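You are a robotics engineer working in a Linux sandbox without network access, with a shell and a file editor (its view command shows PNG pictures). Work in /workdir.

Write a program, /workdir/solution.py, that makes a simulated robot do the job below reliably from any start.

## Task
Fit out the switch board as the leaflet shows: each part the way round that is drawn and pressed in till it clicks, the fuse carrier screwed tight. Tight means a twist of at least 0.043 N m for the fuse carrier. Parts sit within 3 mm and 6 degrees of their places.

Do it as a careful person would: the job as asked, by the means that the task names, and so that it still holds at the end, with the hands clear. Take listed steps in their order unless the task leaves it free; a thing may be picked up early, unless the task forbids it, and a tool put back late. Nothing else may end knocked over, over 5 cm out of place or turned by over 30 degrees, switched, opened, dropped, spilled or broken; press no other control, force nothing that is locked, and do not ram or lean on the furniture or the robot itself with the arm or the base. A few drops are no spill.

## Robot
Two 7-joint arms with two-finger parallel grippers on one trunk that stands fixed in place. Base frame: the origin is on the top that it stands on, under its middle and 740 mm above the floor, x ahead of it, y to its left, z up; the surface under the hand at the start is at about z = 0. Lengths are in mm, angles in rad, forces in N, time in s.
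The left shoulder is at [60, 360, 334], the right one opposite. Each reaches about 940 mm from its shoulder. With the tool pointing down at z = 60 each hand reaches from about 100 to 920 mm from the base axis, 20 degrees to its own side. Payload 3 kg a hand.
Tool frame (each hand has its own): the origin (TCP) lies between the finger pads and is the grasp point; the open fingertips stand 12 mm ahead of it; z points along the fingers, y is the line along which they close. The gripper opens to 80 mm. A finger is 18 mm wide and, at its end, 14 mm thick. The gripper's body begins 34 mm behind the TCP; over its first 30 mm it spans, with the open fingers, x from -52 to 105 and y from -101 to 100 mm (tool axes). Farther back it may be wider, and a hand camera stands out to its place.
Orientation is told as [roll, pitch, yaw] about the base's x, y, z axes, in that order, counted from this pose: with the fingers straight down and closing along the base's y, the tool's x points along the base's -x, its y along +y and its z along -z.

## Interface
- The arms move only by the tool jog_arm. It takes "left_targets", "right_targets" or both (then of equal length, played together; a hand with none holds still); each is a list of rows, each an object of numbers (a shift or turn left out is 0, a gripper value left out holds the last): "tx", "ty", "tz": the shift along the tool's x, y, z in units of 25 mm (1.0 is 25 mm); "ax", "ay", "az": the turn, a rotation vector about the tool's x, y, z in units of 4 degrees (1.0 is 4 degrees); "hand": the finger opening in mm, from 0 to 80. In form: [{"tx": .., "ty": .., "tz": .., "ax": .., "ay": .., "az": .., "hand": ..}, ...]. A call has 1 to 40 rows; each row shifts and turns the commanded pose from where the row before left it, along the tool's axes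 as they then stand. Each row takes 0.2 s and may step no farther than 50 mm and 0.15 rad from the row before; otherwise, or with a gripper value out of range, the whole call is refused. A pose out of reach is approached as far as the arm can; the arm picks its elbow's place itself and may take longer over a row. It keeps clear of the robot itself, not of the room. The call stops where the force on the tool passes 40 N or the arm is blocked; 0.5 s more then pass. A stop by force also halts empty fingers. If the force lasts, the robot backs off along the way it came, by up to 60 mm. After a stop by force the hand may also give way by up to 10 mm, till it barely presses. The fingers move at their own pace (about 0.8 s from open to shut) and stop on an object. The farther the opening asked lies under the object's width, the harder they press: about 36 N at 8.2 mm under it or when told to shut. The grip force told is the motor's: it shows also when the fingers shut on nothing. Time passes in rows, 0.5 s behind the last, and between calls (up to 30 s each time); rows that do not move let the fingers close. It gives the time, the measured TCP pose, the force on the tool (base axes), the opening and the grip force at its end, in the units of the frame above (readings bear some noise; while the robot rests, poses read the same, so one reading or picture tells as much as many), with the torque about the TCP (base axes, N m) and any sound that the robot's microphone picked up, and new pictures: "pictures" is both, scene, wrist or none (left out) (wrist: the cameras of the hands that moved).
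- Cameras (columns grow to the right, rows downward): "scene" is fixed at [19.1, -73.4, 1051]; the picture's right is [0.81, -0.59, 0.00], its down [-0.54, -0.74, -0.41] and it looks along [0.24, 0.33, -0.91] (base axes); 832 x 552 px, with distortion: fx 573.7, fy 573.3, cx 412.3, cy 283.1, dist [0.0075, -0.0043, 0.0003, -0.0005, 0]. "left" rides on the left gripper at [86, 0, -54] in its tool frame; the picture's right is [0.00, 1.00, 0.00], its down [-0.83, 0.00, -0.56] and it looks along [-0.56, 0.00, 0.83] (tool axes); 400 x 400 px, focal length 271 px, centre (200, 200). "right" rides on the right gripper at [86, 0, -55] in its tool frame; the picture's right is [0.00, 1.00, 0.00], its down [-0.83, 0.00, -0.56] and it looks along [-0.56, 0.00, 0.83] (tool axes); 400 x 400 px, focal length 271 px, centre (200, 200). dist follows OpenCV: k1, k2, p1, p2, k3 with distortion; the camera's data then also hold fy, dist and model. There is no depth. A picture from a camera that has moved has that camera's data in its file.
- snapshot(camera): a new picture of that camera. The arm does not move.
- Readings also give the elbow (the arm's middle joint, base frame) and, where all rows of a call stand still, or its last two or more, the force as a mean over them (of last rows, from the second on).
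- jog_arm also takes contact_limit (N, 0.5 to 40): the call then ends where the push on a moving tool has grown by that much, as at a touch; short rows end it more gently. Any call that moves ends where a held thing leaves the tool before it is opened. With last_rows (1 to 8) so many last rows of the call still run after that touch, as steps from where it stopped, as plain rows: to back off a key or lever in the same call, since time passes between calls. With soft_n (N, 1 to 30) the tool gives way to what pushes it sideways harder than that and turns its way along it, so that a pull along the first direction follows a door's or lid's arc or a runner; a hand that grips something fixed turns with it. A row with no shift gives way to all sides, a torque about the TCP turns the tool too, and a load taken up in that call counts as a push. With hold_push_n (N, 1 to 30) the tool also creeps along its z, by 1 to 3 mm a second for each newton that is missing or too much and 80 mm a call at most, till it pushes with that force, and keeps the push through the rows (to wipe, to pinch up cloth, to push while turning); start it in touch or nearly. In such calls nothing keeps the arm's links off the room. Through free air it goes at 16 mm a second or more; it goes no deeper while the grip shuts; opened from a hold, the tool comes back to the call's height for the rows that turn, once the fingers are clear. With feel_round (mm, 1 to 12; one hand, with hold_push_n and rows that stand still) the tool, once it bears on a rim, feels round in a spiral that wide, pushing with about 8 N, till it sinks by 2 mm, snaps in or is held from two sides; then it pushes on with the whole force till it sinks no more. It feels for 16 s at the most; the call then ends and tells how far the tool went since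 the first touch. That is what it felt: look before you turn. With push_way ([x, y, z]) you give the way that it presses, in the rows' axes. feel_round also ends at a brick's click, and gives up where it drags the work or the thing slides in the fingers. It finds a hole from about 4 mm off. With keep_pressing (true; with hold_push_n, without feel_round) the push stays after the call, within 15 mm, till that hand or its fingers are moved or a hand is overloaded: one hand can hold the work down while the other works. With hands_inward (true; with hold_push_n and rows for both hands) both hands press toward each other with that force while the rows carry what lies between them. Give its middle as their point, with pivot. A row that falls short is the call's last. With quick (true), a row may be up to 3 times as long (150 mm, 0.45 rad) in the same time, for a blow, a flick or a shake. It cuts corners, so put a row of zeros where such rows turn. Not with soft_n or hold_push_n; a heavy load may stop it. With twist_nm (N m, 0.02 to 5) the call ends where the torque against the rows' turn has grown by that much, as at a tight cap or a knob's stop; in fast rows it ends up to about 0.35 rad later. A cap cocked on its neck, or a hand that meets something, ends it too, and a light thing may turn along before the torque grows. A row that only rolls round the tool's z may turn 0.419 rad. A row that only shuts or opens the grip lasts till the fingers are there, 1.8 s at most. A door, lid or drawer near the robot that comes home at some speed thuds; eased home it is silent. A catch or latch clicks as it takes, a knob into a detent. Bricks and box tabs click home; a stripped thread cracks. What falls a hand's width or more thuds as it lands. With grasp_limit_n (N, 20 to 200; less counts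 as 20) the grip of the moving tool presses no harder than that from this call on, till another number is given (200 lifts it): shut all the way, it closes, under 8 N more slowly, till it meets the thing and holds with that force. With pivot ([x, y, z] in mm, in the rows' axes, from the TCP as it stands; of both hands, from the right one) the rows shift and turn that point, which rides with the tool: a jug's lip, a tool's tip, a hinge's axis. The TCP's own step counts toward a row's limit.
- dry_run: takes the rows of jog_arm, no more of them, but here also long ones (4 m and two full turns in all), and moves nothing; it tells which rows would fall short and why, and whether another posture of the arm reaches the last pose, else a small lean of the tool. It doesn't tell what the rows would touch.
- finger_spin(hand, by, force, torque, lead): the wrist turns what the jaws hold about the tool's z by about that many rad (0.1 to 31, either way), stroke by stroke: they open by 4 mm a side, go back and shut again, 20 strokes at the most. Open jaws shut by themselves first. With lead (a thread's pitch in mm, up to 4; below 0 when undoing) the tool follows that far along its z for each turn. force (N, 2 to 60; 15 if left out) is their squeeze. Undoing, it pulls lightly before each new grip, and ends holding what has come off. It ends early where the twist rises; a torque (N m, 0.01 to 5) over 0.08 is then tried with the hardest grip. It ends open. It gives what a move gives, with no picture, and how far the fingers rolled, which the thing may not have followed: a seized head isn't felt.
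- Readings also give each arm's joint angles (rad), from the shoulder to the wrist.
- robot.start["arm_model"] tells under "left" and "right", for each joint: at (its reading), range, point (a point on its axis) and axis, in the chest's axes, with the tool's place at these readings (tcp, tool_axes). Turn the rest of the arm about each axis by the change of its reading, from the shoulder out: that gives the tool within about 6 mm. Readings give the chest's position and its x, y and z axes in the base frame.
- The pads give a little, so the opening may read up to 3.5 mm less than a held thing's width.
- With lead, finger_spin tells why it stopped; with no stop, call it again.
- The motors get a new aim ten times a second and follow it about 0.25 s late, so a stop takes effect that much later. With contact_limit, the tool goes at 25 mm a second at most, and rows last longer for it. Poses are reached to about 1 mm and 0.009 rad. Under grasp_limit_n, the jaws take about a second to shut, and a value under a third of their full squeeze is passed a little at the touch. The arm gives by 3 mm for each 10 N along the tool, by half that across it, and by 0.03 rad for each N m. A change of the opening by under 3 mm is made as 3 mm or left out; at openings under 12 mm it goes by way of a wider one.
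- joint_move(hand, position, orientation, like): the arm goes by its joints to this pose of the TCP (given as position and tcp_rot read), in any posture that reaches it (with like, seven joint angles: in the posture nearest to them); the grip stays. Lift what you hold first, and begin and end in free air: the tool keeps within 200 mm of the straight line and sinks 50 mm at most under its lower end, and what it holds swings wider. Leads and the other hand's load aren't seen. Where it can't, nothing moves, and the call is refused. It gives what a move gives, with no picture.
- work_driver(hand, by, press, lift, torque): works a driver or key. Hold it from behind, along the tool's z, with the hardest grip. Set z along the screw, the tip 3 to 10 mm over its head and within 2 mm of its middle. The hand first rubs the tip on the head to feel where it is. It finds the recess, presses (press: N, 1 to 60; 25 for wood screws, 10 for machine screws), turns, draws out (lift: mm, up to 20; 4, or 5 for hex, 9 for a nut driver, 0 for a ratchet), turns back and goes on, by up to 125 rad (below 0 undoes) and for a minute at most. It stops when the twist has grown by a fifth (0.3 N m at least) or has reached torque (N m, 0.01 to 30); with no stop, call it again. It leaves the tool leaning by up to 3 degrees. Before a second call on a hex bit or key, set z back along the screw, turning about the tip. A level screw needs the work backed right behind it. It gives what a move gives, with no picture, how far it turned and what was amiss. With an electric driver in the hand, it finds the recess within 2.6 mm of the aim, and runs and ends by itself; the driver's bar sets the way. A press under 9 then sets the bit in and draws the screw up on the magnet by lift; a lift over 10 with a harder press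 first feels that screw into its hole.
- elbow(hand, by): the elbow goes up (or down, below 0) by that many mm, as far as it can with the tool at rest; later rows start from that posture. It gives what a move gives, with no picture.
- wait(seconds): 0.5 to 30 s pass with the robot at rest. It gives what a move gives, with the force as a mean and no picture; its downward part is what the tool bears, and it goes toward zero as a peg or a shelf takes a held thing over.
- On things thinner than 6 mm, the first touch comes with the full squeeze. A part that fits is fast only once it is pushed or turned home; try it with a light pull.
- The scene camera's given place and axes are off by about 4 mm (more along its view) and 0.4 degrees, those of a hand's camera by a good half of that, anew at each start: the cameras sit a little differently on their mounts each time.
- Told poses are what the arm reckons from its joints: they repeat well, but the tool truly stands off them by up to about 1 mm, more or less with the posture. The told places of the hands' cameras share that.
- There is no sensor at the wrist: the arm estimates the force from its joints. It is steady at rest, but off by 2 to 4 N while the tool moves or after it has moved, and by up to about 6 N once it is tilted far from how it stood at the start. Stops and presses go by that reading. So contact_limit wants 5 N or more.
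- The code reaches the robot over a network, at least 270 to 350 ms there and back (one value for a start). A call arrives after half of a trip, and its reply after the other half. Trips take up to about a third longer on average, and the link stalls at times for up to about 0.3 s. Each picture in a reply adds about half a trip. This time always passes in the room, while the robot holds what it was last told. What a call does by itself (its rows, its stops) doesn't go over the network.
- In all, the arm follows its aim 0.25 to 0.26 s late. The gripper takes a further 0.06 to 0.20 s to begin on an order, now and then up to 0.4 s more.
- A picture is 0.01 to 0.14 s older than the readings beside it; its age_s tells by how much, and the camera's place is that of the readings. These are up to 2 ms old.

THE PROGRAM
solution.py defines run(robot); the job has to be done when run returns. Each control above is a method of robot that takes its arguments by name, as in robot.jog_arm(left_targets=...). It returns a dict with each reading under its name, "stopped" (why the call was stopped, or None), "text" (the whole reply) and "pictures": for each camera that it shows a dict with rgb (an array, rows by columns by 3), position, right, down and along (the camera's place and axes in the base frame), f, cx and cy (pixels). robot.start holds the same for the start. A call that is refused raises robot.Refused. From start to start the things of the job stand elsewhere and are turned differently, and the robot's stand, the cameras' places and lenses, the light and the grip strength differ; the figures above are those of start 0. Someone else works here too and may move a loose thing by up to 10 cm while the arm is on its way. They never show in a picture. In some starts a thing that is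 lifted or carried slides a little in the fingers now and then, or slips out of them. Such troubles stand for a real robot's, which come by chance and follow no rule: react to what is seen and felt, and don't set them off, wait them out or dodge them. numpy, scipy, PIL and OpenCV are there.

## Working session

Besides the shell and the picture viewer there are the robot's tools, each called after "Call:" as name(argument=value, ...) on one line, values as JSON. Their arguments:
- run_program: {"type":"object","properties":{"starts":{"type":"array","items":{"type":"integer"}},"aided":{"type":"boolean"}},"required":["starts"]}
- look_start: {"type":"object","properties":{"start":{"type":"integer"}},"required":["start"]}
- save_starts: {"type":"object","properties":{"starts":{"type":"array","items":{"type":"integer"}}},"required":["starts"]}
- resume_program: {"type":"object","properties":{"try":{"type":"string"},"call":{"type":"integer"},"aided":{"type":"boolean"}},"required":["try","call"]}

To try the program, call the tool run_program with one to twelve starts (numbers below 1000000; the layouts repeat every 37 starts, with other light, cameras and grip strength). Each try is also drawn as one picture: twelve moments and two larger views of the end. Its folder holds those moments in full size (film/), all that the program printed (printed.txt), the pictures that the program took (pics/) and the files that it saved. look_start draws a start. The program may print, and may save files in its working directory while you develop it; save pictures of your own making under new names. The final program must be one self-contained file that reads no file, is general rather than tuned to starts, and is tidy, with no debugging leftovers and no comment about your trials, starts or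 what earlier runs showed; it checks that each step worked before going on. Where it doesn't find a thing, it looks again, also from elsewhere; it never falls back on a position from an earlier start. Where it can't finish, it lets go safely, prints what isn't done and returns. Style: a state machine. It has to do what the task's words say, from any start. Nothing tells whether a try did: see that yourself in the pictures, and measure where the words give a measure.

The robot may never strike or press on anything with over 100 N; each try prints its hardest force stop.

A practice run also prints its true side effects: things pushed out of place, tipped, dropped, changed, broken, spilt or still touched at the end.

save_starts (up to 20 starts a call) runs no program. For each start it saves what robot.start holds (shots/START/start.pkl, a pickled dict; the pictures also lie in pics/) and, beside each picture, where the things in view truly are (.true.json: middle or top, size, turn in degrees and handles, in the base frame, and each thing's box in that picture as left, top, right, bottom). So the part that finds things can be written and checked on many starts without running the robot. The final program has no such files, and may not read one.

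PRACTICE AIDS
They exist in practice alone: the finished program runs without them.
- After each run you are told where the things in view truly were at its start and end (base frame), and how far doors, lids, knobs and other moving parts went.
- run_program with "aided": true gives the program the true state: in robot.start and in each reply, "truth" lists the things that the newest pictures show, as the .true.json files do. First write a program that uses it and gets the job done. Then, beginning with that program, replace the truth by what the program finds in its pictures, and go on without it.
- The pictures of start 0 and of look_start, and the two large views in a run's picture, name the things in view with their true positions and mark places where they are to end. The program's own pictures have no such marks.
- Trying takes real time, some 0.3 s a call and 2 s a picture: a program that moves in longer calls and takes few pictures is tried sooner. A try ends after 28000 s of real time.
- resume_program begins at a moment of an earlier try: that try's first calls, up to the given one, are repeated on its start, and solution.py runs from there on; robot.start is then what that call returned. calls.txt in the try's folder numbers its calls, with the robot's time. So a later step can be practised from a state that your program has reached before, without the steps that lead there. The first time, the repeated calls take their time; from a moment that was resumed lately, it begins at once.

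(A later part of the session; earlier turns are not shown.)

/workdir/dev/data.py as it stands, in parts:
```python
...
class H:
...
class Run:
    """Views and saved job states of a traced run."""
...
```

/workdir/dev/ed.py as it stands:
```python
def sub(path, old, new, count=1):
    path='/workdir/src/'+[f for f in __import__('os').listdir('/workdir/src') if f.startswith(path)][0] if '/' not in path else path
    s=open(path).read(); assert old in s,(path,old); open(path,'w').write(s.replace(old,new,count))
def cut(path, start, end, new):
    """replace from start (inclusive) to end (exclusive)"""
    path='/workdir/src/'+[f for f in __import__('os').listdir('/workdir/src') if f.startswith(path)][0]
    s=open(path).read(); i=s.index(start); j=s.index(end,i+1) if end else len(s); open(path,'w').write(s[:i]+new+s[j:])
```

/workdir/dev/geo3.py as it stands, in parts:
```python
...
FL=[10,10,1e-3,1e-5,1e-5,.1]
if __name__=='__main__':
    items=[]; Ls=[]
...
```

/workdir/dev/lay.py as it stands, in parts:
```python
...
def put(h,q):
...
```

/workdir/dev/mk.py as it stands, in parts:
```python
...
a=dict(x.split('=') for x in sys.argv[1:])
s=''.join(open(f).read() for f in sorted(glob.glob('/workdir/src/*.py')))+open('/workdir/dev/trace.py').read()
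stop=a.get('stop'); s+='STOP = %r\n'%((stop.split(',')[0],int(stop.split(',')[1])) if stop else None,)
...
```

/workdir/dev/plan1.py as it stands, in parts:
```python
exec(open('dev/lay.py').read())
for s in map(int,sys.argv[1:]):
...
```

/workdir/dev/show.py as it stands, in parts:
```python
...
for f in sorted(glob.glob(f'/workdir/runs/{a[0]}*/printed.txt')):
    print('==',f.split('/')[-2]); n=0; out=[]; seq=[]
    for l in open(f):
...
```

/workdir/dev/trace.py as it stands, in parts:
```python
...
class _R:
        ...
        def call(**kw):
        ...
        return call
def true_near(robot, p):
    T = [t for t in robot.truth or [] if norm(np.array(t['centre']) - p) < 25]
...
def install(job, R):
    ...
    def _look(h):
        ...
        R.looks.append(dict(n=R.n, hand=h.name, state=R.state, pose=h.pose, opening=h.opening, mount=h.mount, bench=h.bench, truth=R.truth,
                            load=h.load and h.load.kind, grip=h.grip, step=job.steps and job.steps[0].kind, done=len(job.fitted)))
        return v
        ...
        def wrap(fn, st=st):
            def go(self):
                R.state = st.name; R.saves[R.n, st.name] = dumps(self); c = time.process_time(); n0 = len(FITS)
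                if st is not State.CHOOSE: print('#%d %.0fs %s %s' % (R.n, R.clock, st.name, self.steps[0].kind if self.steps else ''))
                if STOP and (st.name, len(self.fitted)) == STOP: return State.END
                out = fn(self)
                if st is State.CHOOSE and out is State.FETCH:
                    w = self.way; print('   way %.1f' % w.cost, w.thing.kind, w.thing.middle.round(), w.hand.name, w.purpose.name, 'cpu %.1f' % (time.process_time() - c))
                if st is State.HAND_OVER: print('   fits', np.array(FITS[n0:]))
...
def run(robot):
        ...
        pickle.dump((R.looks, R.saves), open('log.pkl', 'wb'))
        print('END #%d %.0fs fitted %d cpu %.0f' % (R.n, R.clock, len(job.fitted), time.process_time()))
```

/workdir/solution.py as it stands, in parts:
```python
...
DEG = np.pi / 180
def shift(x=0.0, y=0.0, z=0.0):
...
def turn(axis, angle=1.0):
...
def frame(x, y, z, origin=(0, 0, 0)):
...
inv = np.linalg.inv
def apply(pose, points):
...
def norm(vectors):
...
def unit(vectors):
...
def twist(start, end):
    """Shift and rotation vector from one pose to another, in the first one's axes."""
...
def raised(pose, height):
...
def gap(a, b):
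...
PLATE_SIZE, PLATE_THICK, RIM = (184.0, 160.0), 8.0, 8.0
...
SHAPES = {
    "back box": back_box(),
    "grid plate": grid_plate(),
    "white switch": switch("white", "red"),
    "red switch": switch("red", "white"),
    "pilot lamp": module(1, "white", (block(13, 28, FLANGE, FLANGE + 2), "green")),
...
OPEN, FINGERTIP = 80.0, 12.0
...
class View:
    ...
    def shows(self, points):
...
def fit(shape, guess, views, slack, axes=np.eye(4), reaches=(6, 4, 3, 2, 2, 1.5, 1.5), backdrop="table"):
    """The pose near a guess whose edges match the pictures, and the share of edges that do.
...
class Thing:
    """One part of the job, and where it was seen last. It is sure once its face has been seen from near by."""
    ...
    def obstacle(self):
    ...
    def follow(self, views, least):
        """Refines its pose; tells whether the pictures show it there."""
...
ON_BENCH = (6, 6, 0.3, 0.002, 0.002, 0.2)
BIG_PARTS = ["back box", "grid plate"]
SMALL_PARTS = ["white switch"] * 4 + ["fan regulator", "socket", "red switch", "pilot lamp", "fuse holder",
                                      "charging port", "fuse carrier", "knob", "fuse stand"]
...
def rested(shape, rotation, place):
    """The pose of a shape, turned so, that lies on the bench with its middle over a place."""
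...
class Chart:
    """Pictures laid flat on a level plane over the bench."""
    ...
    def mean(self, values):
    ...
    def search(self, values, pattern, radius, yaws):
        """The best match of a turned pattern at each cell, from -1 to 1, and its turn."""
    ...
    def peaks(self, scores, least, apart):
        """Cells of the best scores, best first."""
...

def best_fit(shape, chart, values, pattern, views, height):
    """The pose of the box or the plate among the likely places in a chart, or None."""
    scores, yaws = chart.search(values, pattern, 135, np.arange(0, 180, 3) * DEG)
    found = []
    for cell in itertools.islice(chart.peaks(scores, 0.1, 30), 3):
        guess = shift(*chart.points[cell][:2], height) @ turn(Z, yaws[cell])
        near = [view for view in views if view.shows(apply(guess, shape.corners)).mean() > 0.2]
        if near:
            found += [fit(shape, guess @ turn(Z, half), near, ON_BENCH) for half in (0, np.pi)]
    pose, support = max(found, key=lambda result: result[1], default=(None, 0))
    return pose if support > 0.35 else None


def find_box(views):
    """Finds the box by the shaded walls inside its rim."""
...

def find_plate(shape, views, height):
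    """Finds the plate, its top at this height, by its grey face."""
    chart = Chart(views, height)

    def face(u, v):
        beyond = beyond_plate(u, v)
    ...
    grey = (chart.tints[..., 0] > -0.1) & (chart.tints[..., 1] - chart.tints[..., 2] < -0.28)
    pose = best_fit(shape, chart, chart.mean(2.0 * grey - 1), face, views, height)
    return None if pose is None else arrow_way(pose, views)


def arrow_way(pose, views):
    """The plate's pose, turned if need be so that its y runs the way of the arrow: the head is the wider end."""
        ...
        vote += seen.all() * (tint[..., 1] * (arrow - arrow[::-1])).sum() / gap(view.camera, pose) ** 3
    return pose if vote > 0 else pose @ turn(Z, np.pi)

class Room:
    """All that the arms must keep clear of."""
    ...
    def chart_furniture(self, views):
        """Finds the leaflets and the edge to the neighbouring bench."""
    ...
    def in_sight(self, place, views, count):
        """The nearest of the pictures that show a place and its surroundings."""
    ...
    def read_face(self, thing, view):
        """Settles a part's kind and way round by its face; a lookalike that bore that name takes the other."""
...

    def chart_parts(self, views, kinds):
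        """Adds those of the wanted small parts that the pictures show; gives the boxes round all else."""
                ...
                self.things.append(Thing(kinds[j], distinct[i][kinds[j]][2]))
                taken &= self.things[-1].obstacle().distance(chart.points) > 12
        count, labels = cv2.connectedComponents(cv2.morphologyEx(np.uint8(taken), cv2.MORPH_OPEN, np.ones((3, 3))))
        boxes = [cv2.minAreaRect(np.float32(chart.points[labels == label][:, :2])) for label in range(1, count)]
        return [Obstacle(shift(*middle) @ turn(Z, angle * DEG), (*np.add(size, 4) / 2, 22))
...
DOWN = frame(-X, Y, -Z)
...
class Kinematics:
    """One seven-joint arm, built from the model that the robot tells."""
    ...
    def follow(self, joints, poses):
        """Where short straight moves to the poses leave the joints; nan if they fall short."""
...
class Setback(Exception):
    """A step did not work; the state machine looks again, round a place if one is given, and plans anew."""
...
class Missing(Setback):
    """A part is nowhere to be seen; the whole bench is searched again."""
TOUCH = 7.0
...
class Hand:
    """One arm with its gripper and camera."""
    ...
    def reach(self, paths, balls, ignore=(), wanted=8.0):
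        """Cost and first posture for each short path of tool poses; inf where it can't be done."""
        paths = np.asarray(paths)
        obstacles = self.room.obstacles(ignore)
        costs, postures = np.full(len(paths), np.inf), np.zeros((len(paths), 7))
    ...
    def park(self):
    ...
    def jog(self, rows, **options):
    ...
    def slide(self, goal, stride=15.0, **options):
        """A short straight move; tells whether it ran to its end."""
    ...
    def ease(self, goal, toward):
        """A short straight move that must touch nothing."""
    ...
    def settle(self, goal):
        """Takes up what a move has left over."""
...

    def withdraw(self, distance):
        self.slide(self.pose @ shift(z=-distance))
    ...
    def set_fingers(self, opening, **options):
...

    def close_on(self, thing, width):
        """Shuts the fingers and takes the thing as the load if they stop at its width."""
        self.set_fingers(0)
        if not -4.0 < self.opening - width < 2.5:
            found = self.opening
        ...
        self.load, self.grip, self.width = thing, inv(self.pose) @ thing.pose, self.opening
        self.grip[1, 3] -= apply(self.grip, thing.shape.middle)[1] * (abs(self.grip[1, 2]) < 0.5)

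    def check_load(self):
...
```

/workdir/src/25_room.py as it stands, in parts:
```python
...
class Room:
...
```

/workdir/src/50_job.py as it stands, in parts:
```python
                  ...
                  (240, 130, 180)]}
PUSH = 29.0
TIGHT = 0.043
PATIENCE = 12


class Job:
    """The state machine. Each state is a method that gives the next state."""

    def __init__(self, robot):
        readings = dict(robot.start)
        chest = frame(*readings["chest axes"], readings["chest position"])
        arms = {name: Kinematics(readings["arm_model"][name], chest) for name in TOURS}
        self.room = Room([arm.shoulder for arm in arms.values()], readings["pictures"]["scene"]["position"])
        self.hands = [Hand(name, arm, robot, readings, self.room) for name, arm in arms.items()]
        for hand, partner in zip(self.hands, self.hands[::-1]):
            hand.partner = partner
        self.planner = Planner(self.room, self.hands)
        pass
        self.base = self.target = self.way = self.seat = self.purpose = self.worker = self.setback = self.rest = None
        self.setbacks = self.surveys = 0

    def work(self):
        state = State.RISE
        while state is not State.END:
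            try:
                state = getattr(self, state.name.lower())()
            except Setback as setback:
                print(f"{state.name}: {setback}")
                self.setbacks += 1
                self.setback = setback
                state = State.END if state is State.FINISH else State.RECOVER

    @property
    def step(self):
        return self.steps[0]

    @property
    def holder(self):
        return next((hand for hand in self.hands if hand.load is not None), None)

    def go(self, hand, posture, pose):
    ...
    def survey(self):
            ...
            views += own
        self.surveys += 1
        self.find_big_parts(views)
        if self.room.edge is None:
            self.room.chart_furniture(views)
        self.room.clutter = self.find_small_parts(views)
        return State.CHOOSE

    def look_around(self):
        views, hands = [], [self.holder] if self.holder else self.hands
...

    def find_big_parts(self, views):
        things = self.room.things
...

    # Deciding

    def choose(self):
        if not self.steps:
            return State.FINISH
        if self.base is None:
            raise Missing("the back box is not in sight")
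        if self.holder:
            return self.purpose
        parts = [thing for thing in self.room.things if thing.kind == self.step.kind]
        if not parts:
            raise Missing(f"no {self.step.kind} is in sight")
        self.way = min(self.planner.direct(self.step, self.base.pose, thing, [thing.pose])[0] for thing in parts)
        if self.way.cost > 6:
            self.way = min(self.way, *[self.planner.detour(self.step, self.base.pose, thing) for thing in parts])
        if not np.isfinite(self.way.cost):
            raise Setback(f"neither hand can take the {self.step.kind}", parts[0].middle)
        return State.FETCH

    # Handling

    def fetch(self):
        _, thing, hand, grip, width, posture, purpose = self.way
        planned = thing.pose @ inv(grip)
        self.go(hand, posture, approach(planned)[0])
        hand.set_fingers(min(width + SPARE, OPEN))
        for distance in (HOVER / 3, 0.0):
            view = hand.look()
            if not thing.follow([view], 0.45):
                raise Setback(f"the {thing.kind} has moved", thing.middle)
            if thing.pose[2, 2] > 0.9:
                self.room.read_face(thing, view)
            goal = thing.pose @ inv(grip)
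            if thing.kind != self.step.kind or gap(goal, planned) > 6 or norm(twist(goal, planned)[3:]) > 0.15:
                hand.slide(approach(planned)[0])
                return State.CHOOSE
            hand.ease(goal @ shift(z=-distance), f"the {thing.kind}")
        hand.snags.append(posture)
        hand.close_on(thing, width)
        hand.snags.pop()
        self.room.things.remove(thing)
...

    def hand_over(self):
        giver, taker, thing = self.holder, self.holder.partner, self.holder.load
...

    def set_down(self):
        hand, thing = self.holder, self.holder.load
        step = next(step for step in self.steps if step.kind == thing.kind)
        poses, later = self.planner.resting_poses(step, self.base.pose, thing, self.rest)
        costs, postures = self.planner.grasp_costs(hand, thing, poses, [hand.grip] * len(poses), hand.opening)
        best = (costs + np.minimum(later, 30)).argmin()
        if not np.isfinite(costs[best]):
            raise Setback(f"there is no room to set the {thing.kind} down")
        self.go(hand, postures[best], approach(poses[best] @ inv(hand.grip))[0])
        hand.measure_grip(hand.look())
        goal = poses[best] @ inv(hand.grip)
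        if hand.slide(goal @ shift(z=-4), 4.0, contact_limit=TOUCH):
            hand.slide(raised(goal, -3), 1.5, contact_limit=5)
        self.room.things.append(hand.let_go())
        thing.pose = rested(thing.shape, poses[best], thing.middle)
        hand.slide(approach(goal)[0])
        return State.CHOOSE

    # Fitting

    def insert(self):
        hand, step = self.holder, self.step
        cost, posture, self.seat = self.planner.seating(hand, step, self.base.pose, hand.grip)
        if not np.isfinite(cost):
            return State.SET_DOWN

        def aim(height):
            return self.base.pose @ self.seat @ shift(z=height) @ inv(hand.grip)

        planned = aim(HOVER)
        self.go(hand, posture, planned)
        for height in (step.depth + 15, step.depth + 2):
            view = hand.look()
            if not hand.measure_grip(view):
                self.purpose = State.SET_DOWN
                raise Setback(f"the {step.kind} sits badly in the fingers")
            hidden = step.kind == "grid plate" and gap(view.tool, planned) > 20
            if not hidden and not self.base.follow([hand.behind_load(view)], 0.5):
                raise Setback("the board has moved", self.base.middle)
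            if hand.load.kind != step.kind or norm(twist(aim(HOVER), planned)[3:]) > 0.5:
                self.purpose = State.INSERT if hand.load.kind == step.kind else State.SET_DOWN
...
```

View /workdir/tmp/a.png

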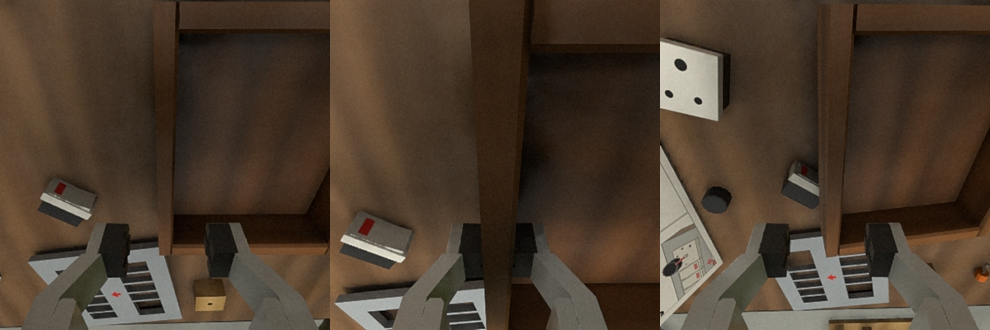

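```bash
cd /workdir; python3 - <<'E'
exec(open('dev/ed.py').read())
cut('50','PUSH = 29.0','    def go(','''PUSH = 29.0
TIGHTEN, THREAD = 0.06, 1.5
PATIENCE, CHORES = 14, 12


class Job:
    """The state machine. Each state is a method that gives the next state."""

    def __init__(self, robot):
        readings = dict(robot.start)
        chest = frame(*readings["chest axes"], readings["chest position"])
        arms = {name: Kinematics(readings["arm_model"][name], chest) for name in TOURS}
        self.room = Room([arm.shoulder for arm in arms.values()], readings["pictures"]["scene"]["position"])
        self.hands = [Hand(name, arm, robot, readings, self.room) for name, arm in arms.items()]
        for hand, partner in zip(self.hands, self.hands[::-1]):
            hand.partner = partner
        self.planner = Planner(self.room, self.hands)
        self.way = self.seat = self.purpose = self.worker = self.setback = self.rest = None
        self.setbacks = self.chores = self.surveys = 0
        self.shortfall = 0.0

    def work(self):
        state = State.RISE
        while state is not State.END:
            try:
                state = getattr(self, state.name.lower())()
            except Setback as setback:
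                print(f"{state.name}: {setback}")
                self.setbacks += 1
                self.setback = setback
                state = State.END if state is State.FINISH else State.RECOVER

    @property
    def step(self):
        return self.room.steps[0]

    @property
    def holder(self):
        return next((hand for hand in self.hands if hand.load is not None), None)

''')
cut('50','        self.surveys += 1','    def look_around','''        self.surveys += 1
        self.room.find_big_parts(views, self.held)
        if self.room.edge is None:
            self.room.chart_furniture(views)
        self.room.clutter = self.room.find_small_parts(views, self.held)
        return State.CHOOSE

''')
sub('50','''    def go(''','''    @property
    def held(self):
        return [hand.load for hand in self.hands if hand.load is not None]

    def go(''')
sub('50','''            self.find_big_parts(views)
        if views and not self.holder:
            self.find_small_parts(views)
''','''            self.room.find_big_parts(views, self.held)
            self.room.find_small_parts(views, self.held)
''')
cut('50','    def find_big_parts','    def hand_over','''    # Deciding

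    def choose(self):
        room = self.room
        if not room.steps:
            return State.FINISH
        if room.base is None:
            raise Missing("the back box is not in sight")
        if self.holder:
            return self.purpose
        parts = [thing for thing in room.things if thing.kind == self.step.kind]
        if not parts:
            raise Missing(f"no {self.step.kind} is in sight")
        self.way = room.done < 2 and self.chores < CHORES / 2 and self.planner.preparation() or self.planner.next_way(parts)
        if not self.way or self.chores > CHORES:
            raise Setback(f"neither hand can bring the {self.step.kind} to its seat", parts[0].middle)
        return State.FETCH

    # Handling

    def fetch(self):
        _, thing, hand, grip, width, posture, purpose, _ = self.way
        kind, planned = thing.kind, thing.pose @ inv(grip)
        self.go(hand, posture, approach(planned)[0])
        hand.set_fingers(min(width + SPARE, OPEN))
        hand.snags.append(posture)
        for distance in (HOVER / 3, 0.0):
            view = hand.look()
            if not thing.follow([view], 0.42):
                raise Setback(f"the {kind} is not where it was", thing.middle)
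            if thing.pose[2, 2] > 0.9 and thing.pose[:3, 2] @ unit(view.eye - thing.middle) > 0.6:
                self.room.read_face(thing, view)
            goal = thing.pose @ inv(grip)
            if thing.kind != kind or gap(goal, planned) > 6 or norm(twist(goal, planned)[3:]) > 0.15:
                hand.snags.pop()
                hand.slide(approach(planned)[0])
                return State.CHOOSE
            hand.ease(goal @ shift(z=-distance), f"the {kind}")
        hand.close_on(thing, width, width / 2 if purpose is State.SET_DOWN else 4.0)
        hand.snags.pop()
        self.room.things.remove(thing)
        self.rest, self.purpose = thing.pose, purpose
        hand.slide(approach(goal)[0])
        hand.check_load()
        return State.CHOOSE

''')
cut('50','    def set_down',None,'''    def set_down(self):
        hand, thing = self.holder, self.holder.load
        poses, later = self.planner.destinations(thing, self.rest, self.way.spare)
        costs, postures = self.planner.grasp_costs(hand, thing, poses, [hand.grip] * len(poses), hand.opening)
        if not np.isfinite(costs + later).any():
            self.way = self.way._replace(spare=())
            raise Setback(f"there is no room to set the {thing.kind} down")
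        best = (costs + later).argmin()
        self.go(hand, postures[best], approach(poses[best] @ inv(hand.grip))[0])
        goal = poses[best] @ inv(hand.grip)
        if thing.kind in SMALL_PARTS and hand.measure_grip(hand.look()):
            goal = raised(goal, -apply(goal @ hand.grip, thing.shape.corners)[:, 2].min())
        hand.slide(goal @ shift(z=-3), 4.0, contact_limit=TOUCH)
        hand.check_load()
        hand.lower(6)
        self.room.things.append(hand.let_go())
        thing.pose = rested(thing.shape, poses[best], thing.middle)
        hand.withdraw(HOVER)
        self.chores += 1
        return State.CHOOSE

    # Fitting

    def aim(self, height):
        """The tool's pose that holds the part this high over its seat."""
        return self.room.base.pose @ self.seat @ shift(z=height) @ inv(self.worker.grip)

    def height(self):
        return twist(self.aim(0) @ self.worker.grip, self.worker.pose @ self.worker.grip)[2]

    def insert(self):
        hand, step, base = self.holder, self.step, self.room.base
        cost, posture, self.seat = self.planner.seating(hand, step, hand.grip)
        if not np.isfinite(cost):
            return State.SET_DOWN
        self.worker = hand
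        planned = self.aim(HOVER)
        self.go(hand, posture, planned)
        hand.snags.append(posture)
        for height in (step.depth + 15, step.depth + 2):
            view = hand.look()
            if not hand.measure_grip(view):
                self.purpose = State.SET_DOWN
                raise Setback(f"the {step.kind} sits badly in the fingers")
            hidden = step.kind == "grid plate" and gap(view.tool, planned) > 20
            if not hidden and not base.follow([hand.behind_load(view)], 0.5):
                raise Setback("the board is not where it was", base.middle)
            if hand.load.kind != step.kind or norm(twist(self.aim(HOVER), planned)[3:]) > 0.5:
                self.purpose = State.INSERT if hand.load.kind == step.kind else State.SET_DOWN
                hand.snags.pop()
                hand.slide(planned)
                return State.CHOOSE
            hand.ease(self.aim(height), "the seat")
        hand.snags.pop()
        hand.settle(self.aim(height))
        hand.sounds = ""
        hand.slide(self.aim(0), 3.0, contact_limit=TOUCH + 1)
        print("   entered", twist(hand.pose, self.aim(0)))
        if self.height() > step.depth - 5:
            hand.press(10, steps=4)
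            print("   nudged", twist(hand.pose, self.aim(0)))
        if self.height() > step.depth - 4:
            hand.jog([{}] * 3, hold_push_n=10.0, feel_round=3.5)
            print("   felt", twist(hand.pose, self.aim(0)))
        hand.check_load()
        if self.height() > step.depth - 4:
            raise Setback(f"the {step.kind} did not enter its seat")
        if step.kind == "fuse carrier":
            return State.SCREW
        hand.press(PUSH)
        self.shortfall = self.height()
        print("   pressed", twist(hand.pose, self.aim(0)), hand.sounds)
        hand.let_go(8)
        hand.withdraw(HOVER)
        return State.VERIFY

    def press(self):
        """Pushes a part home with the fingertips."""
        hand, kind = self.worker, self.step.kind
        top = SHAPES[kind].bulk[:, 2].max() if kind in SMALL_PARTS else 0.0
        aside = -12.0 if "switch" in kind else 0.0
        hand.set_fingers(14 if kind == "fan regulator" else 0)
        hand.grip = inv(hand.level(self.room.base.pose @ self.seat @ shift(0, aside, top + FINGERTIP))) @ self.room.base.pose @ self.seat
        hand.ease(self.aim(self.step.depth + 4), f"the {kind}")
        hand.sounds = ""
        hand.slide(self.aim(-3), 3.0, contact_limit=TOUCH)
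        hand.press(PUSH + 3)
        self.shortfall = self.height()
        print("   pressed again", self.shortfall, hand.sounds)
        hand.withdraw(HOVER)
        return State.VERIFY

    def screw(self):
        hand = self.worker
        for _ in range(3):
            reply = hand.call("finger_spin", hand=hand.name, by=12.0, force=15.0, torque=TIGHTEN, lead=THREAD)
            print("   spun", self.height(), reply["text"][:900])
        hand.load = None
        hand.withdraw(HOVER)
        hand.look()
        hand.sounds = "snap"
        return State.VERIFY

    def verify(self):
        hand, room = self.worker, self.room
        if not hand.snapped:
            self.setbacks += 1
            return State.PRESS if self.setbacks < PATIENCE else State.FINISH
        room.done += 1
        room.base.kind, room.base.shape = "board", board(STEPS[:room.done])
        if room.done == 1:
            room.base.pose = room.base.pose @ self.seat @ shift(z=-DECK)
            view = hand.look()
            room.base.follow([view], 0.5)
            room.base.pose = arrow_way(raised(room.base.pose, DECK), [view]) @ shift(z=-DECK)
        self.setbacks = self.chores = 0
        return State.CHOOSE

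    # Trouble

    def recover(self):
        if self.setbacks > PATIENCE:
            return State.FINISH
        hand = self.worker
        if hand is not None and hand.pose[2, 3] < 170:
            hand.withdraw(50)
        if isinstance(self.setback, Missing) or self.setbacks % 5 == 0 and not self.holder:
            return State.SURVEY
        return State.CHOOSE if self.setback.place is None else State.LOOK_AROUND

    def finish(self):
        for step in self.room.steps:
            print(f"Not done: the {step.kind} is not fitted.")
        if self.holder:
            hand = self.holder
            try:
                self.set_down()
            except Setback:
                hand.lower(hand.pose[2, 3])
                hand.set_fingers(min(hand.opening + 10, OPEN))
                hand.load = None
                hand.withdraw(HOVER)
        for hand in self.hands:
            hand.park()
        return State.END


def run(robot):
    Job(robot).work()
''')
sub('35','''    def withdraw(self''','''    def lower(self, most):
        """Sinks till the load stands on something."""
        self.slide(raised(self.pose, -most), max(1.5, most / 30), contact_limit=5)

    def level(self, place):
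        """The pose at a place with the fingers down, turned the nearer of the two ways along the place's y."""
        return min((place @ turn(Z, yaw) @ DOWN for yaw in (0, np.pi)), key=lambda pose: norm(twist(self.pose, pose)[3:]))

    def withdraw(self''')
sub('35','''    def close_on(self, thing, width):''','''    def close_on(self, thing, width, slack=4.0):''')
sub('35','if not -4.0 < self.opening','if not -slack < self.opening')
sub('35','''        self.grip[1, 3] -= apply(self.grip, thing.shape.middle)[1] * (abs(self.grip[1, 2]) < 0.5)
''','''        span = apply(self.grip, thing.shape.corners)[:, 1]
        self.grip[1, 3] -= (span.min() + span.max()) / 2 * (thing.kind not in ("back box", "board"))
''')
sub('35','''        paths = np.asarray(paths)
        obstacles''','''        paths = np.reshape(paths, (len(paths), -1, 4, 4)) if len(paths) else np.zeros((0, 1, 4, 4))
        if not len(paths):
            return np.zeros(0), np.zeros((0, 7))
        obstacles''')
sub('35','''        paths = np.reshape(paths, (len(paths), -1, 4, 4)) if len(paths) else np.zeros((0, 1, 4, 4))
        if not len(paths):
            return np.zeros(0), np.zeros((0, 7))
        obstacles = self.room.obstacles(ignore)
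        costs, postures = np.full(len(paths), np.inf), np.zeros((len(paths), 7))
''','''        paths, obstacles = np.asarray(paths), self.room.obstacles(ignore)
        costs, postures = np.full(len(paths), np.inf), np.zeros((len(paths), 7))
        if not len(paths):
            return costs, postures
''')
# room: finding
cut('25','def best_fit','def find_box','''def best_fit(shape, chart, values, pattern, views, height):
    """The pose of the box, the plate or the board among the likely places in a chart, or None."""
    scores, yaws = chart.search(values, pattern, 135, np.arange(0, 180, 3) * DEG)
    found = []
    for cell in itertools.islice(chart.peaks(scores, 0.1, 15), 4):
        guess = shift(*chart.points[cell][:2], height) @ turn(Z, yaws[cell])
        near = [view for view in views if view.shows(apply(guess, shape.corners)).mean() > 0.2]
        if near:
            found += [fit(shape, guess @ turn(Z, half), near, ON_BENCH) for half in (0, np.pi)]
    pose, support = max(found, key=lambda result: result[1], default=(None, 0))
    return pose if support > 0.4 else None


''')
cut('25','def find_plate','    def face','''def find_plate(shape, views, height):
    """Finds the plate, loose or on the box, by its grey face at this height."""
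    chart, top = Chart(views, height), DECK * (height == DECK)

''')
sub('25','''    pose = best_fit(shape, chart, chart.mean(2.0 * grey - 1), face, views, height)
    return None if pose is None else arrow_way(pose, views)
''','''    pose = best_fit(shape, chart, chart.mean(2.0 * grey - 1), face, views, height - top)
    return None if pose is None else arrow_way(raised(pose, top), views) @ shift(z=-top)
''')
sub('25','return pose if vote > 0 else','return pose if vote >= 0 else')
sub('25','''    def chart_parts(self''','''    def find_big_parts(self, views, held):
        """Follows the box and the plate, or the board that they make, and looks for them afresh where that fails."""
        for kind in ["board"] if self.done else BIG_PARTS[:2]:
            thing = next((thing for thing in self.things + held if thing.kind == kind), None)
            if thing is not None:
                near = [view for view in views if view.shows(apply(thing.pose, thing.shape.corners)).mean() > 0.4]
                if thing in held or not near or thing.follow(near, 0.55):
                    continue
            if kind == "back box":
                pose = find_box(views)
            else:
                pose = find_plate(*(thing.shape, views, DECK) if self.done else (SHAPES[kind], views, PLATE_THICK + RIM))
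            if pose is not None and thing is None:
                self.things.append(Thing(kind, pose))
            elif pose is not None:
                thing.pose = min(pose, pose @ turn(Z, np.pi), key=lambda each: norm(twist(each, thing.pose)[3:]))
        self.base = next((thing for thing in self.things + held if thing.kind in ("back box", "board")), None)

    def find_small_parts(self, views, held):
        """Drops the parts that are gone from their places and looks for all that are missing."""
        for thing in list(self.things):
            near = self.in_sight(thing.middle, views, 3) if thing.kind in SMALL_PARTS else []
            if near and not thing.follow(near, 0.2):
                self.things.remove(thing)
        known = collections.Counter(each.kind for each in self.things + held + STEPS[:self.done])
        return self.chart_parts(views, list((collections.Counter(SMALL_PARTS) - known).elements()))

    def chart_parts(self''')
sub('25','''                taken &= self.things[-1].obstacle().distance(chart.points) > 12
''','''                taken &= self.things[-1].obstacle().distance(chart.points) > 12
                self.clutter = [box for box in self.clutter if box.distance(self.things[-1].middle) > 10]
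''')
s=open('dev/trace.py').read()
s=s.replace("step=job.steps and job.steps[0].kind, done=len(job.fitted)","step=job.room.steps and job.room.steps[0].kind, done=job.room.done")
s=s.replace("self.steps[0].kind if self.steps else ''","self.step.kind if self.room.steps else ''").replace("len(self.fitted)","self.room.done").replace("len(job.fitted)","job.room.done")
s=s.replace("w.hand.name, w.purpose.name,","w.hand.name, w.purpose.name, 'tilt %.0f' % (np.arccos(min(1, -(w.thing.pose @ inv(w.grip))[2, 2])) / DEG), 'w', w.width,")
open('dev/trace.py','w').write(s)
E
grep -n "fitted\|self.base\|self.steps" src/50_job.py; python3 dev/mk.py; python3 -m pyflakes solution.py 2>/dev/null | head
```

```text
315:            print(f"Not done: the {step.kind} is not fitted.")
```

Call:
run_program(starts=[21,8], aided=true)

```text
start 21: the program ran to its end; ended at 632 s after 339 calls; force stops 1, the hardest at 40 N; side effects: none; picture: runs/017_start21/film.png
truly, at the start (base frame, mm): wooden back box middle [382.0, 201.0, 25.0], turned 84.0 degrees; grid plate middle [402.0, 427.0, 8.0], turned 9.0 degrees; white switch middle [263.0, -20.0, 11.0], turned -88.0 degrees; white switch middle [365.0, 12.0, 11.0], turned 0.0 degrees; white switch middle [458.0, -17.0, 11.0], turned 28.0 degrees; white switch middle [477.0, -254.0, 11.0], turned 48.0 degrees; fan regulator middle [244.0, 61.0, 22.0], turned 40.0 degrees; socket module middle [277.0, -127.0, 16.0], turned -74.0 degrees; red switch middle [196.0, -45.0, 11.0], turned -43.0 degrees; pilot lamp middle [205.0, -121.0, 11.0], turned 44.0 degrees; fuse holder middle [110.0, -130.0, 11.0], turned 75.0 degrees; charging port middle [245.0, 255.0, 11.0], turned -17.0 degrees; fuse carrier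 middle [106.0, 179.0, 8.0], turned -47.0 degrees; regulator knob middle [159.0, 152.0, 8.0], turned 68.0 degrees; leaflet middle [646.0, 129.0, 133.0], turned -92.0 degrees; drive middle [382.0, 595.0, 58.0], turned -180.0 degrees
truly, at the end (base frame, mm): wooden back box middle [382.0, 202.0, 25.0], turned 84.0 degrees; grid plate middle [382.0, 202.0, 50.0], turned -96.0 degrees; white switch middle [422.0, 233.0, 54.0], turned -95.0 degrees; white switch middle [420.0, 209.0, 54.0], turned -96.0 degrees; white switch middle [425.0, 256.0, 54.0], turned -96.0 degrees; white switch middle [417.0, 186.0, 54.0], turned -96.0 degrees; fan regulator middle [414.0, 151.0, 58.0], turned -96.0 degrees; socket module middle [276.0, -127.0, 16.0], turned -74.0 degrees; red switch middle [196.0, -45.0, 11.0], turned -43.0 degrees; pilot lamp middle [205.0, -121.0, 11.0], turned 44.0 degrees; fuse holder middle [110.0, -130.0, 11.0], turned 75.0 degrees; charging port middle [245.0, 255.0, 11.0], turned -17.0 degrees; fuse carrier middle [106.0, 179.0, 8.0], turned -47.0 degrees; regulator knob middle [159.0, 152.0, 8.0], turned 68.0 degrees; network card middle [329.0, 694.0, 36.0], turned 180.0 degrees; drive middle [382.0, 595.0, 58.0], turned -180.0 degrees
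 F [1.2, -0.7, 0.0] w 45.1
#304 565s INSERT socket
INSERT: the right arm refused a move: it found no way there; nothing moved
#305 566s RECOVER socket
   #306 jog_arm None {'right hand out of reach, approached as far as the arm can': 'row 1 (row 1: joint 5, 6 at its end (1 is at the shoulder); short by 5.0 mm and 0.017 rad)'} F [1.3, 1.1, 0.4] w 45.1
#306 567s INSERT socket
INSERT: the right arm has no free way
#307 568s RECOVER socket
   #308 jog_arm None {'right hand out of reach, approached as far as the arm can': 'row 1 (row 1: joint 5, 6 at its end (1 is at the shoulder); short by 5.0 mm and 0.017 rad)'} F [0.5, 1.4, 0.7] w 45.1
#308 580s INSERT socket
INSERT: the right arm refused a move: it found no way there; nothing moved
#309 581s RECOVER socket
   #310 jog_arm None {'right hand out of reach, approached as far as the arm can': 'row 1 (row 1: joint 5, 6 at its end (1 is at the shoulder); short by 11.0 mm and 0.0 rad)'} F [0.3, 0.0, 1.2] w 45.1
#310 582s INSERT socket
INSERT: the right arm refused a move: it found no way there; nothing moved
#311 583s RECOVER socket
#311 583s INSERT socket
INSERT: the right arm refused a move: it found no way there; nothing moved
#312 585s RECOVER socket
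#312 585s INSERT socket
INSERT: the right arm refused a move: it found no way there; nothing moved
#313 586s RECOVER socket
#313 586s INSERT socket
INSERT: the right arm has no free way
#314 588s RECOVER socket
#314 588s INSERT socket
INSERT: the right arm refused a move: it found no way there; nothing moved
#315 599s RECOVER socket
#315 599s INSERT socket
INSERT: the right arm refused a move: it found no way there; nothing moved
#316 601s RECOVER socket
#316 601s INSERT socket
INSERT: the right arm refused a move: it found no way there; nothing moved
#317 602s RECOVER socket
#317 602s INSERT socket
INSERT: the right arm refused a move: it found no way there; nothing moved
#318 604s RECOVER socket
#318 604s INSERT socket
INSERT: the right arm has no free way
#319 605s RECOVER socket
#319 605s FINISH socket
Not done: the socket is not fitted.
Not done: the red switch is not fitted.
Not done: the pilot lamp is not fitted.
Not done: the fuse holder is not fitted.
Not done: the charging port is not fitted.
Not done: the fuse carrier is not fitted.
Not done: the knob is not fitted.
#319 605s SET_DOWN socket
   #321 jog_arm stopped in row 25 (right hand): the force on the tool changed by as much as was asked; the {} F [0.5, 0.2, 3.3] w 45.1
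END #326 632s fitted 6 cpu 72

start 8: the program ran to its end; ended at 1538 s after 821 calls; force stops 1, the hardest at 40 N; side effects: none; picture: runs/017_start8/film.png
truly, at the start (base frame, mm): wooden back box middle [358.0, 112.0, 25.0], turned -80.0 degrees; grid plate middle [435.0, 378.0, 8.0], turned 94.0 degrees; white switch middle [299.0, -167.0, 11.0], turned 3.0 degrees; white switch middle [174.0, -104.0, 11.0], turned 76.0 degrees; white switch middle [568.0, -213.0, 11.0], turned 167.0 degrees; white switch middle [376.0, -187.0, 11.0], turned 180.0 degrees; fan regulator middle [414.0, -114.0, 22.0], turned -25.0 degrees; socket module middle [494.0, 156.0, 16.0], turned 94.0 degrees; red switch middle [129.0, -34.0, 11.0], turned 118.0 degrees; pilot lamp middle [72.0, -123.0, 11.0], turned -98.0 degrees; fuse holder middle [284.0, -41.0, 11.0], turned -179.0 degrees; charging port middle [187.0, 47.0, 11.0], turned -92.0 degrees; fuse carrier middle [240.0, 283.0, 8.0], turned 91.0 degrees; regulator knob middle [200.0, 229.0, 8.0], turned -102.0 degrees; leaflet middle [642.0, 108.0, 133.0], turned -93.0 degrees; key cap middle [356.0, -295.0, 7.0], turned -113.0 degrees
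truly, at the end (base frame, mm): wooden back box middle [359.0, 111.0, 25.0], turned -80.0 degrees; grid plate middle [359.0, 111.0, 50.0], turned 100.0 degrees; white switch middle [329.0, 70.0, 54.0], turned 101.0 degrees; white switch middle [333.0, 46.0, 54.0], turned 100.0 degrees; white switch middle [321.0, 116.0, 55.0], turned 100.0 degrees; white switch middle [325.0, 93.0, 55.0], turned 101.0 degrees; fan regulator middle [315.0, 151.0, 58.0], turned 100.0 degrees; socket module middle [404.0, 71.0, 52.0], turned 100.0 degrees; red switch middle [398.0, 106.0, 54.0], turned 101.0 degrees; pilot lamp middle [394.0, 129.0, 54.0], turned 100.0 degrees; fuse holder middle [389.0, 152.0, 53.0], turned 100.0 degrees; charging port middle [385.0, 175.0, 53.0], turned 100.0 degrees; fuse carrier middle [411.0, -104.0, 8.0], turned 120.0 degrees; regulator knob middle [200.0, 229.0, 8.0], turned -102.0 degrees; network card middle [329.0, 694.0, 36.0], turned 180.0 degrees; drive middle [382.0, 595.0, 58.0], turned -180.0 degrees
ier
   things board 359,110; fuse stand 264,384; knob 201,230; fuse carrier 240,284 clutter 19
   way 3.2 fuse carrier [241. 284.   8.] right SET_DOWN tilt 24 w 16.0 cpu 1.2
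#744 1370s FETCH fuse carrier
   #749 follow fuse carrier True [ 0.51 -0.7 ] [ 0.15 -1.42 -0.01] 0.7 [('fuse carrier', [-0.9, 0.3, -0.4], 91.0, 90)]
   #751 follow fuse carrier True [ 0.51 -0.48] [ 0.02  0.24 -0.05] 0.1 [('fuse carrier', [-0.9, 0.1, -0.3], 91.0, 90)]
#754 1390s SET_DOWN fuse carrier
   #759 grip [0.38 0.56 0.09] [-6.04 -0.31  4.85] [ -0.12 -20.54   0.06]
   way 0.2 fuse carrier [ 413. -109.    8.] left HAND_OVER tilt 0 w 16.0 cpu 0.1
#763 1411s FETCH fuse carrier
   #768 follow fuse carrier True [ 0.51 -0.42] [-2.69  3.42 -0.04] 2.6 [('fuse carrier', [0.3, 1.0, 0.0], 120.0, 90)]
   #770 follow fuse carrier False [ 0.39 -0.15] [0. 0. 0.] 0.0 [('fuse carrier', [0.3, 1.0, 0.0], 120.0, 90)]
FETCH: the fuse carrier is not where it was
#770 1425s RECOVER fuse carrier
#771 1427s LOOK_AROUND fuse carrier
   things board 359,110; fuse stand 264,384; knob 201,230; fuse carrier 410,-104 clutter 19
   way 0.6 fuse carrier [ 411. -104.    8.] left HAND_OVER tilt 0 w 16.0 cpu 0.1
#781 1451s FETCH fuse carrier
   #783 follow fuse carrier True [ 0.46 -0.49] [ 0.22 -0.46 -0.02] 0.2 [('fuse carrier', [-0.1, 0.7, 0.3], 120.0, 90)]
   #785 follow fuse carrier False [ 0.26 -0.08] [0. 0. 0.] 0.0 [('fuse carrier', [-0.1, 0.7, 0.3], 120.0, 90)]
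FETCH: the fuse carrier is not where it was
#785 1460s RECOVER fuse carrier
#786 1464s LOOK_AROUND fuse carrier
   things board 360,110; fuse stand 264,384; knob 201,230; fuse carrier 411,-103 clutter 19
   way 0.6 fuse carrier [ 411. -104.    8.] left HAND_OVER tilt 0 w 16.0 cpu 0.1
#797 1489s FETCH fuse carrier
   #799 follow fuse carrier False [ 0.47 -0.42] [0. 0. 0.] 0.0 [('fuse carrier', [-0.3, -0.1, 0.3], 120.0, 90)]
FETCH: the fuse carrier is not where it was
#799 1494s RECOVER fuse carrier
#800 1496s LOOK_AROUND fuse carrier
   things board 360,111; fuse stand 264,384; knob 201,230; fuse carrier 410,-104 clutter 19
   way 1.0 fuse carrier [ 411. -104.    8.] right HAND_OVER tilt 0 w 16.0 cpu 0.1
#810 1521s FETCH fuse carrier
   #815 follow fuse carrier False [ 0.4  -0.34] [0. 0. 0.] 0.0 [('fuse carrier', [0.1, 0.4, 0.3], 120.0, 90)]
FETCH: the fuse carrier is not where it was
#815 1534s RECOVER fuse carrier
#815 1534s FINISH fuse carrier
Not done: the fuse carrier is not fitted.
Not done: the knob is not fitted.
END #816 1537s fitted 11 cpu 88
```

```bash
cd /workdir; python3 - <<'E'
s=open('dev/trace.py').read()
if 'TRACE =' not in s:
    s=s.replace("def true_near(","""import builtins
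TRACE = io.StringIO()
def print(*a, **k): builtins.print(*a, **k, file=TRACE)
def true_near(""")
    s=s.replace("time.process_time()))\n","time.process_time()))\n        open('trace.txt', 'w').write(TRACE.getvalue()); builtins.print(TRACE.getvalue().splitlines()[-1])\n")
    open('dev/trace.py','w').write(s)
s=open('dev/show.py').read()
s=s.replace("n=0; out=[]; seq=[]","n=0; out=[]; seq=[]; f=f.replace('printed','trace') if glob.glob(f.replace('printed','trace')) else f")
open('dev/show.py','w').write(s)
E
tail -8 dev/trace.py | cut -c1-160; python3 dev/show.py 017_start21 0 304 | cut -c1-170;  python3 dev/show.py 017_start8 0 744 | cut -c1-150
```

```text
        HOOK(job, R) if HOOK else job.work()
    except Exception:
        traceback.print_exc(); print(traceback.format_exc()[-900:])
    finally:
        R.saves[R.n, 'LAST'] = dumps(job)
        pickle.dump((R.looks, R.saves), open('log.pkl', 'wb'))
        print('END #%d %.0fs fitted %d cpu %.0f' % (R.n, R.clock, job.room.done, time.process_time()))
        open('trace.txt', 'w').write(TRACE.getvalue()); builtins.print(TRACE.getvalue().splitlines()[-1])
== 017_start21
  Ri Su Fe In
#40 INSERT: the left arm has no free way
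  Re In
#43  #43 POSTURE [-0.44 0.01 1.26 2.21 -0.69 0.71 -0.37] [-0.154, 0.002, 0.97, 2.211, -0.693, 0.707, -0.36]
#51  #51 jog_arm stopped in row 1 (left hand): the force on the tool passed its limit at 40 N (the readings {'heard': 'snap'} F [-0.7, -0.5, -0.3] w 33.0
  Ve:plat Fe Ha In Ve:swit Fe Ha In Ve:swit Fe Se Fe Ha In Ve:swit Fe Se Fe Ha In Ve:swit Fe In Ve:regu Fe In
#298 INSERT: the right arm refused a move: it found no way there; nothing moved
  Re
#300  #300 jog_arm None {'right hand out of reach, approached as far as the arm can': 'row 4 (row 4: joint 5, 6 at its end (1 is at the shoulder); short by 8.0 mm and 0.0
  In
#300 INSERT: the right arm refused a move: it found no way there; nothing moved
  Re
#302  #302 jog_arm None {'right hand out of reach, approached as far as the arm can': 'row 1 (row 1: joint 5, 6 at its end (1 is at the shoulder); short by 8.0 mm and 0.0
  In
#302 INSERT: the right arm refused a move: it found no way there; nothing moved
  Re
#304  #304 jog_arm None {'right hand out of reach, approached as far as the arm can': 'row 1 (row 1: joint 5, 6 at its end (1 is at the shoulder); short by 9.0 mm and 0.0
  In
#304 INSERT: the right arm refused a move: it found no way there; nothing moved
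== 017_start8
  Ri Su Fe In Ve:plat Fe Ha In Ve:swit Fe Ha In
#128  felt [ 0.21 -0.36 6.55 -0.01 -0.01 -0. ]
#128  pressed [ 0.01 -0.26 1.65 -0. 0. -0. ]
  Ve:swit Pr Ve:swit Fe Ha In Ve:swit Fe Se Fe Ha In Ve:swit Fe In
#260  pressed [-0.42 -0.16 0.48 0. 0. -0. ]
  Ve:regu Fe Se Fe In
#307  felt [-0.84 -1.55 1.18 -0.01 0.01 -0.01]
  Ve:sock Fe Se Fe Ha In
#358  pressed [ 0.38 -0.27 1.9 -0. 0. 0. ]
  Ve:swit Pr Ve:swit Fe Ha In Ve:lamp Fe Se Fe Ha
#448 HAND_OVER: the left arm refused a move: it found no way there; nothing moved
  Re Ha
#449 HAND_OVER: the left arm refused a move: it found no way there; nothing moved
  Re Ha In
#463 INSERT: the left arm has no free way
  Re In Ve:hold Fe Se Fe Ha
#520  #520 POSTURE [-0.9 1.14 1.3 2.49 -1.38 0.29 -0.16] [-1.101, 0.599, 1.108, 2.334, -1.435, 0.363, 0.201]
#520  #520 joint_move stopped (left hand): the force on the tool passed its limit at 40 N (the readings are from {} F [1.9, 0.2, -2.8] w 40.0
#520 HAND_OVER: the left arm was stopped: stopped (left hand): the force on the tool passed its limit at 40 N (the readings are from after the stop); 
  Re Lo Ha In Ve:port Fe
#561 FETCH: the right arm refused a move: it found no way there; nothing moved
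  Re Fe
#563 FETCH: the right arm refused a move: it found no way there; nothing moved
  Re Fe
#564 FETCH: the right arm refused a move: it found no way there; nothing moved
  Re Fe
#576  #576 follow fuse carrier False [ 0.51 -0.3 ] [0. 0. 0.] 0.0 
#576 FETCH: the fuse carrier is not where it was
  Re Lo Fe
#592  #592 follow fuse carrier False [ 0.27 -0.25] [0. 0. 0.] 0.0 
#592 FETCH: the fuse carrier is not where it was
  Re Su Fe
#629  #629 follow fuse carrier False [ 0.46 -0.31] [0. 0. 0.] 0.0 
#629 FETCH: the fuse carrier is not where it was
  Re Lo Fe
#645  #645 follow fuse carrier False [ 0.39 -0.17] [0. 0. 0.] 0.0 
#645 FETCH: the fuse carrier is not where it was
  Re Lo Fe
#660  #660 follow fuse carrier False [ 0.45 -0.36] [0. 0. 0.] 0.0 
#660 FETCH: the fuse carrier is not where it was
  Re Lo Fe
#678  #678 follow fuse carrier False [ 0.42 -0.49] [0. 0. 0.] 0.0 
#678 FETCH: the fuse carrier is not where it was
  Re Lo Fe
#696  #696 follow fuse carrier False [ 0.33 -0.25] [0. 0. 0.] 0.0 
#696 FETCH: the fuse carrier is not where it was
  Re Su Fe
#733  #733 follow fuse carrier False [ 0.41 -0.53] [0. 0. 0.] 0.0 
#733 FETCH: the fuse carrier is not where it was
  Re Lo Fe
```

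```bash
cd /workdir; cat > dev/refuse.py <<'E'
"""replays a saved state up to the first joint_move that was refused and shows the clearances on that leg"""
exec(open('dev/lay.py').read())
class Stop(Exception): pass
def parts(h,a,b):
    q=a+(b-a)*np.linspace(0,1,40)[:,None]; arm=h.arm; L=arm.balls(q); r=arm.ball_radius; hb=h.balls(); H=placed(arm.tool_poses(q),hb)
    o=h.partner.arm; OL=o.balls(h.partner.joints[None])[0]; B=h.room.body
    def m(D): i=np.unravel_index(D.argmin(),D.shape); return '%.0f@%s'%(D.min(),','.join(map(str,i)))
    own=[0,1,2] +([3,4,5] if h.arm is None else [])
    s='mast L %s H %s'%(m(B[2].distance(L)-r),m(B[2].distance(H)-hb[:,3]))
    for k in (3,6): s+=' | foot%d L %s H %s'%(k,m(B[k].distance(L[:,5:])-r[5:]),m(B[k].distance(H)-hb[:,3]))
    s+=' | own LL %s HL %s'%(m(norm(L[:,:5,None]-L[:,None,9:])-r[:5,None]-r[9:]),m(norm(L[:,:5,None]-H[:,None])-r[:5,None]-hb[:,3]))
    s+=' | other %s'%m(norm(L[:,:,None]-OL)-r[:,None]-r)
    P=arm.tool_poses(q)[:,:3,3]; line=P[0]+(P[-1]-P[0])*np.linspace(0,1,40)[:,None]
    return s+' | dev %.0f sink %.0f'%(norm(P-line).max(),min(P[0,2],P[-1,2])-P[:,2].min())
def replay(R,n,state,upto):
    job=R.job(n,state); cnt=[n]
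    class Rob:
        Refused=KeyError
        def joint_move(s,hand,position,orientation,like):
            h=[x for x in job.hands if x.name==hand][0]; cnt[0]+=1
            if cnt[0]>upto or V: print(cnt[0],hand,h.joints,'->',np.array(like),h.pose[:3,3].round(),np.round(position),'\n    ',parts(h,h.joints,np.array(like)))
            if cnt[0]>upto: raise Stop
            put(h,np.array(like)); return {'stopped':None}
        def __getattr__(s,k): raise Stop
    for h in job.hands: h.robot=Rob()
    try: getattr(job,state.lower())()
    except Stop: pass
    except Setback as e: print(e)
V=0
if __name__=='__main__':
    R=Run(sys.argv[1])
    for a in sys.argv[2:]:
        upto=int(a); k=max(k for k in R.saves if k[0]<=upto and k[1] not in('RECOVER','CHOOSE','LAST') and (k[0]<upto or (upto,'RECOVER') not in R.saves or True))
        ks=[k for k in R.saves if k[0]<=upto and k[1] not in('RECOVER','CHOOSE','LAST')]; k=max(ks); print(k); replay(R,*k,upto)
E
python3 dev/show.py 017_start21 280 299 -v | cut -c1-150; python3 dev/refuse.py 017_start21 298; python3 dev/refuse.py 017_start8 448 519 561 563;  python3 dev/show.py 017_start8 120 140 -v | cut -c1-150
```

```text
== 017_start21
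 #281 jog_arm stopped in row 9 (right hand): the force on the tool changed by as much as was asked; the {} F [0.8, 0.3, 2.7] w 45.1
 entered [ 0.17 -0.25 2.17 -0. -0. 0. ]
 #286 jog_arm None {'heard': 'snap'} F [-1.1, -1.8, 20.7] w 45.1
 pressed [ 0.13 0.24 0.87 0.01 -0. 0. ] snap
#289 539s VERIFY fan regulator
 way 3.5 socket [ 276. -128. 16.] right INSERT tilt 0 w 46.0 cpu 0.0
#289 539s FETCH socket
 #293 follow socket True [ 0.73 -0.83] [1.94 1.29 0.07] 0.0 
 #295 follow socket True [ 0.63 -0.8 ] [-0.41 -0. -0.05] 0.0 
#298 556s INSERT socket
INSERT: the right arm refused a move: it found no way there; nothing moved
#299 557s RECOVER socket
== 017_start8
 #120 grip [ 0.69 -0.65] [-0.28 0.08 -0.03] [0.02 0.43 0.08]
 #120 follow board True [0.81] [ 0.03 0.4 -0. ] 0.0 
 #124 jog_arm stopped in row 5 (right hand): the force on the tool changed by as much as was asked; the {} F [-0.9, 0.8, 1.2] w 45.2
 entered [ 0.65 0.24 18.84 -0.01 0. -0. ]
 nudged [ 0.49 -0.13 18.84 -0. 0. -0. ]
 #128 jog_arm stopped in row 3 (right hand): it sank and bears again, or is held from two sides; the com {'the right tool went since the first touch':
 felt [ 0.21 -0.36 6.55 -0.01 -0.01 -0. ]
 pressed [ 0.01 -0.26 1.65 -0. 0. -0. ]
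#140 258s VERIFY white switch
#140 258s PRESS white switch
```

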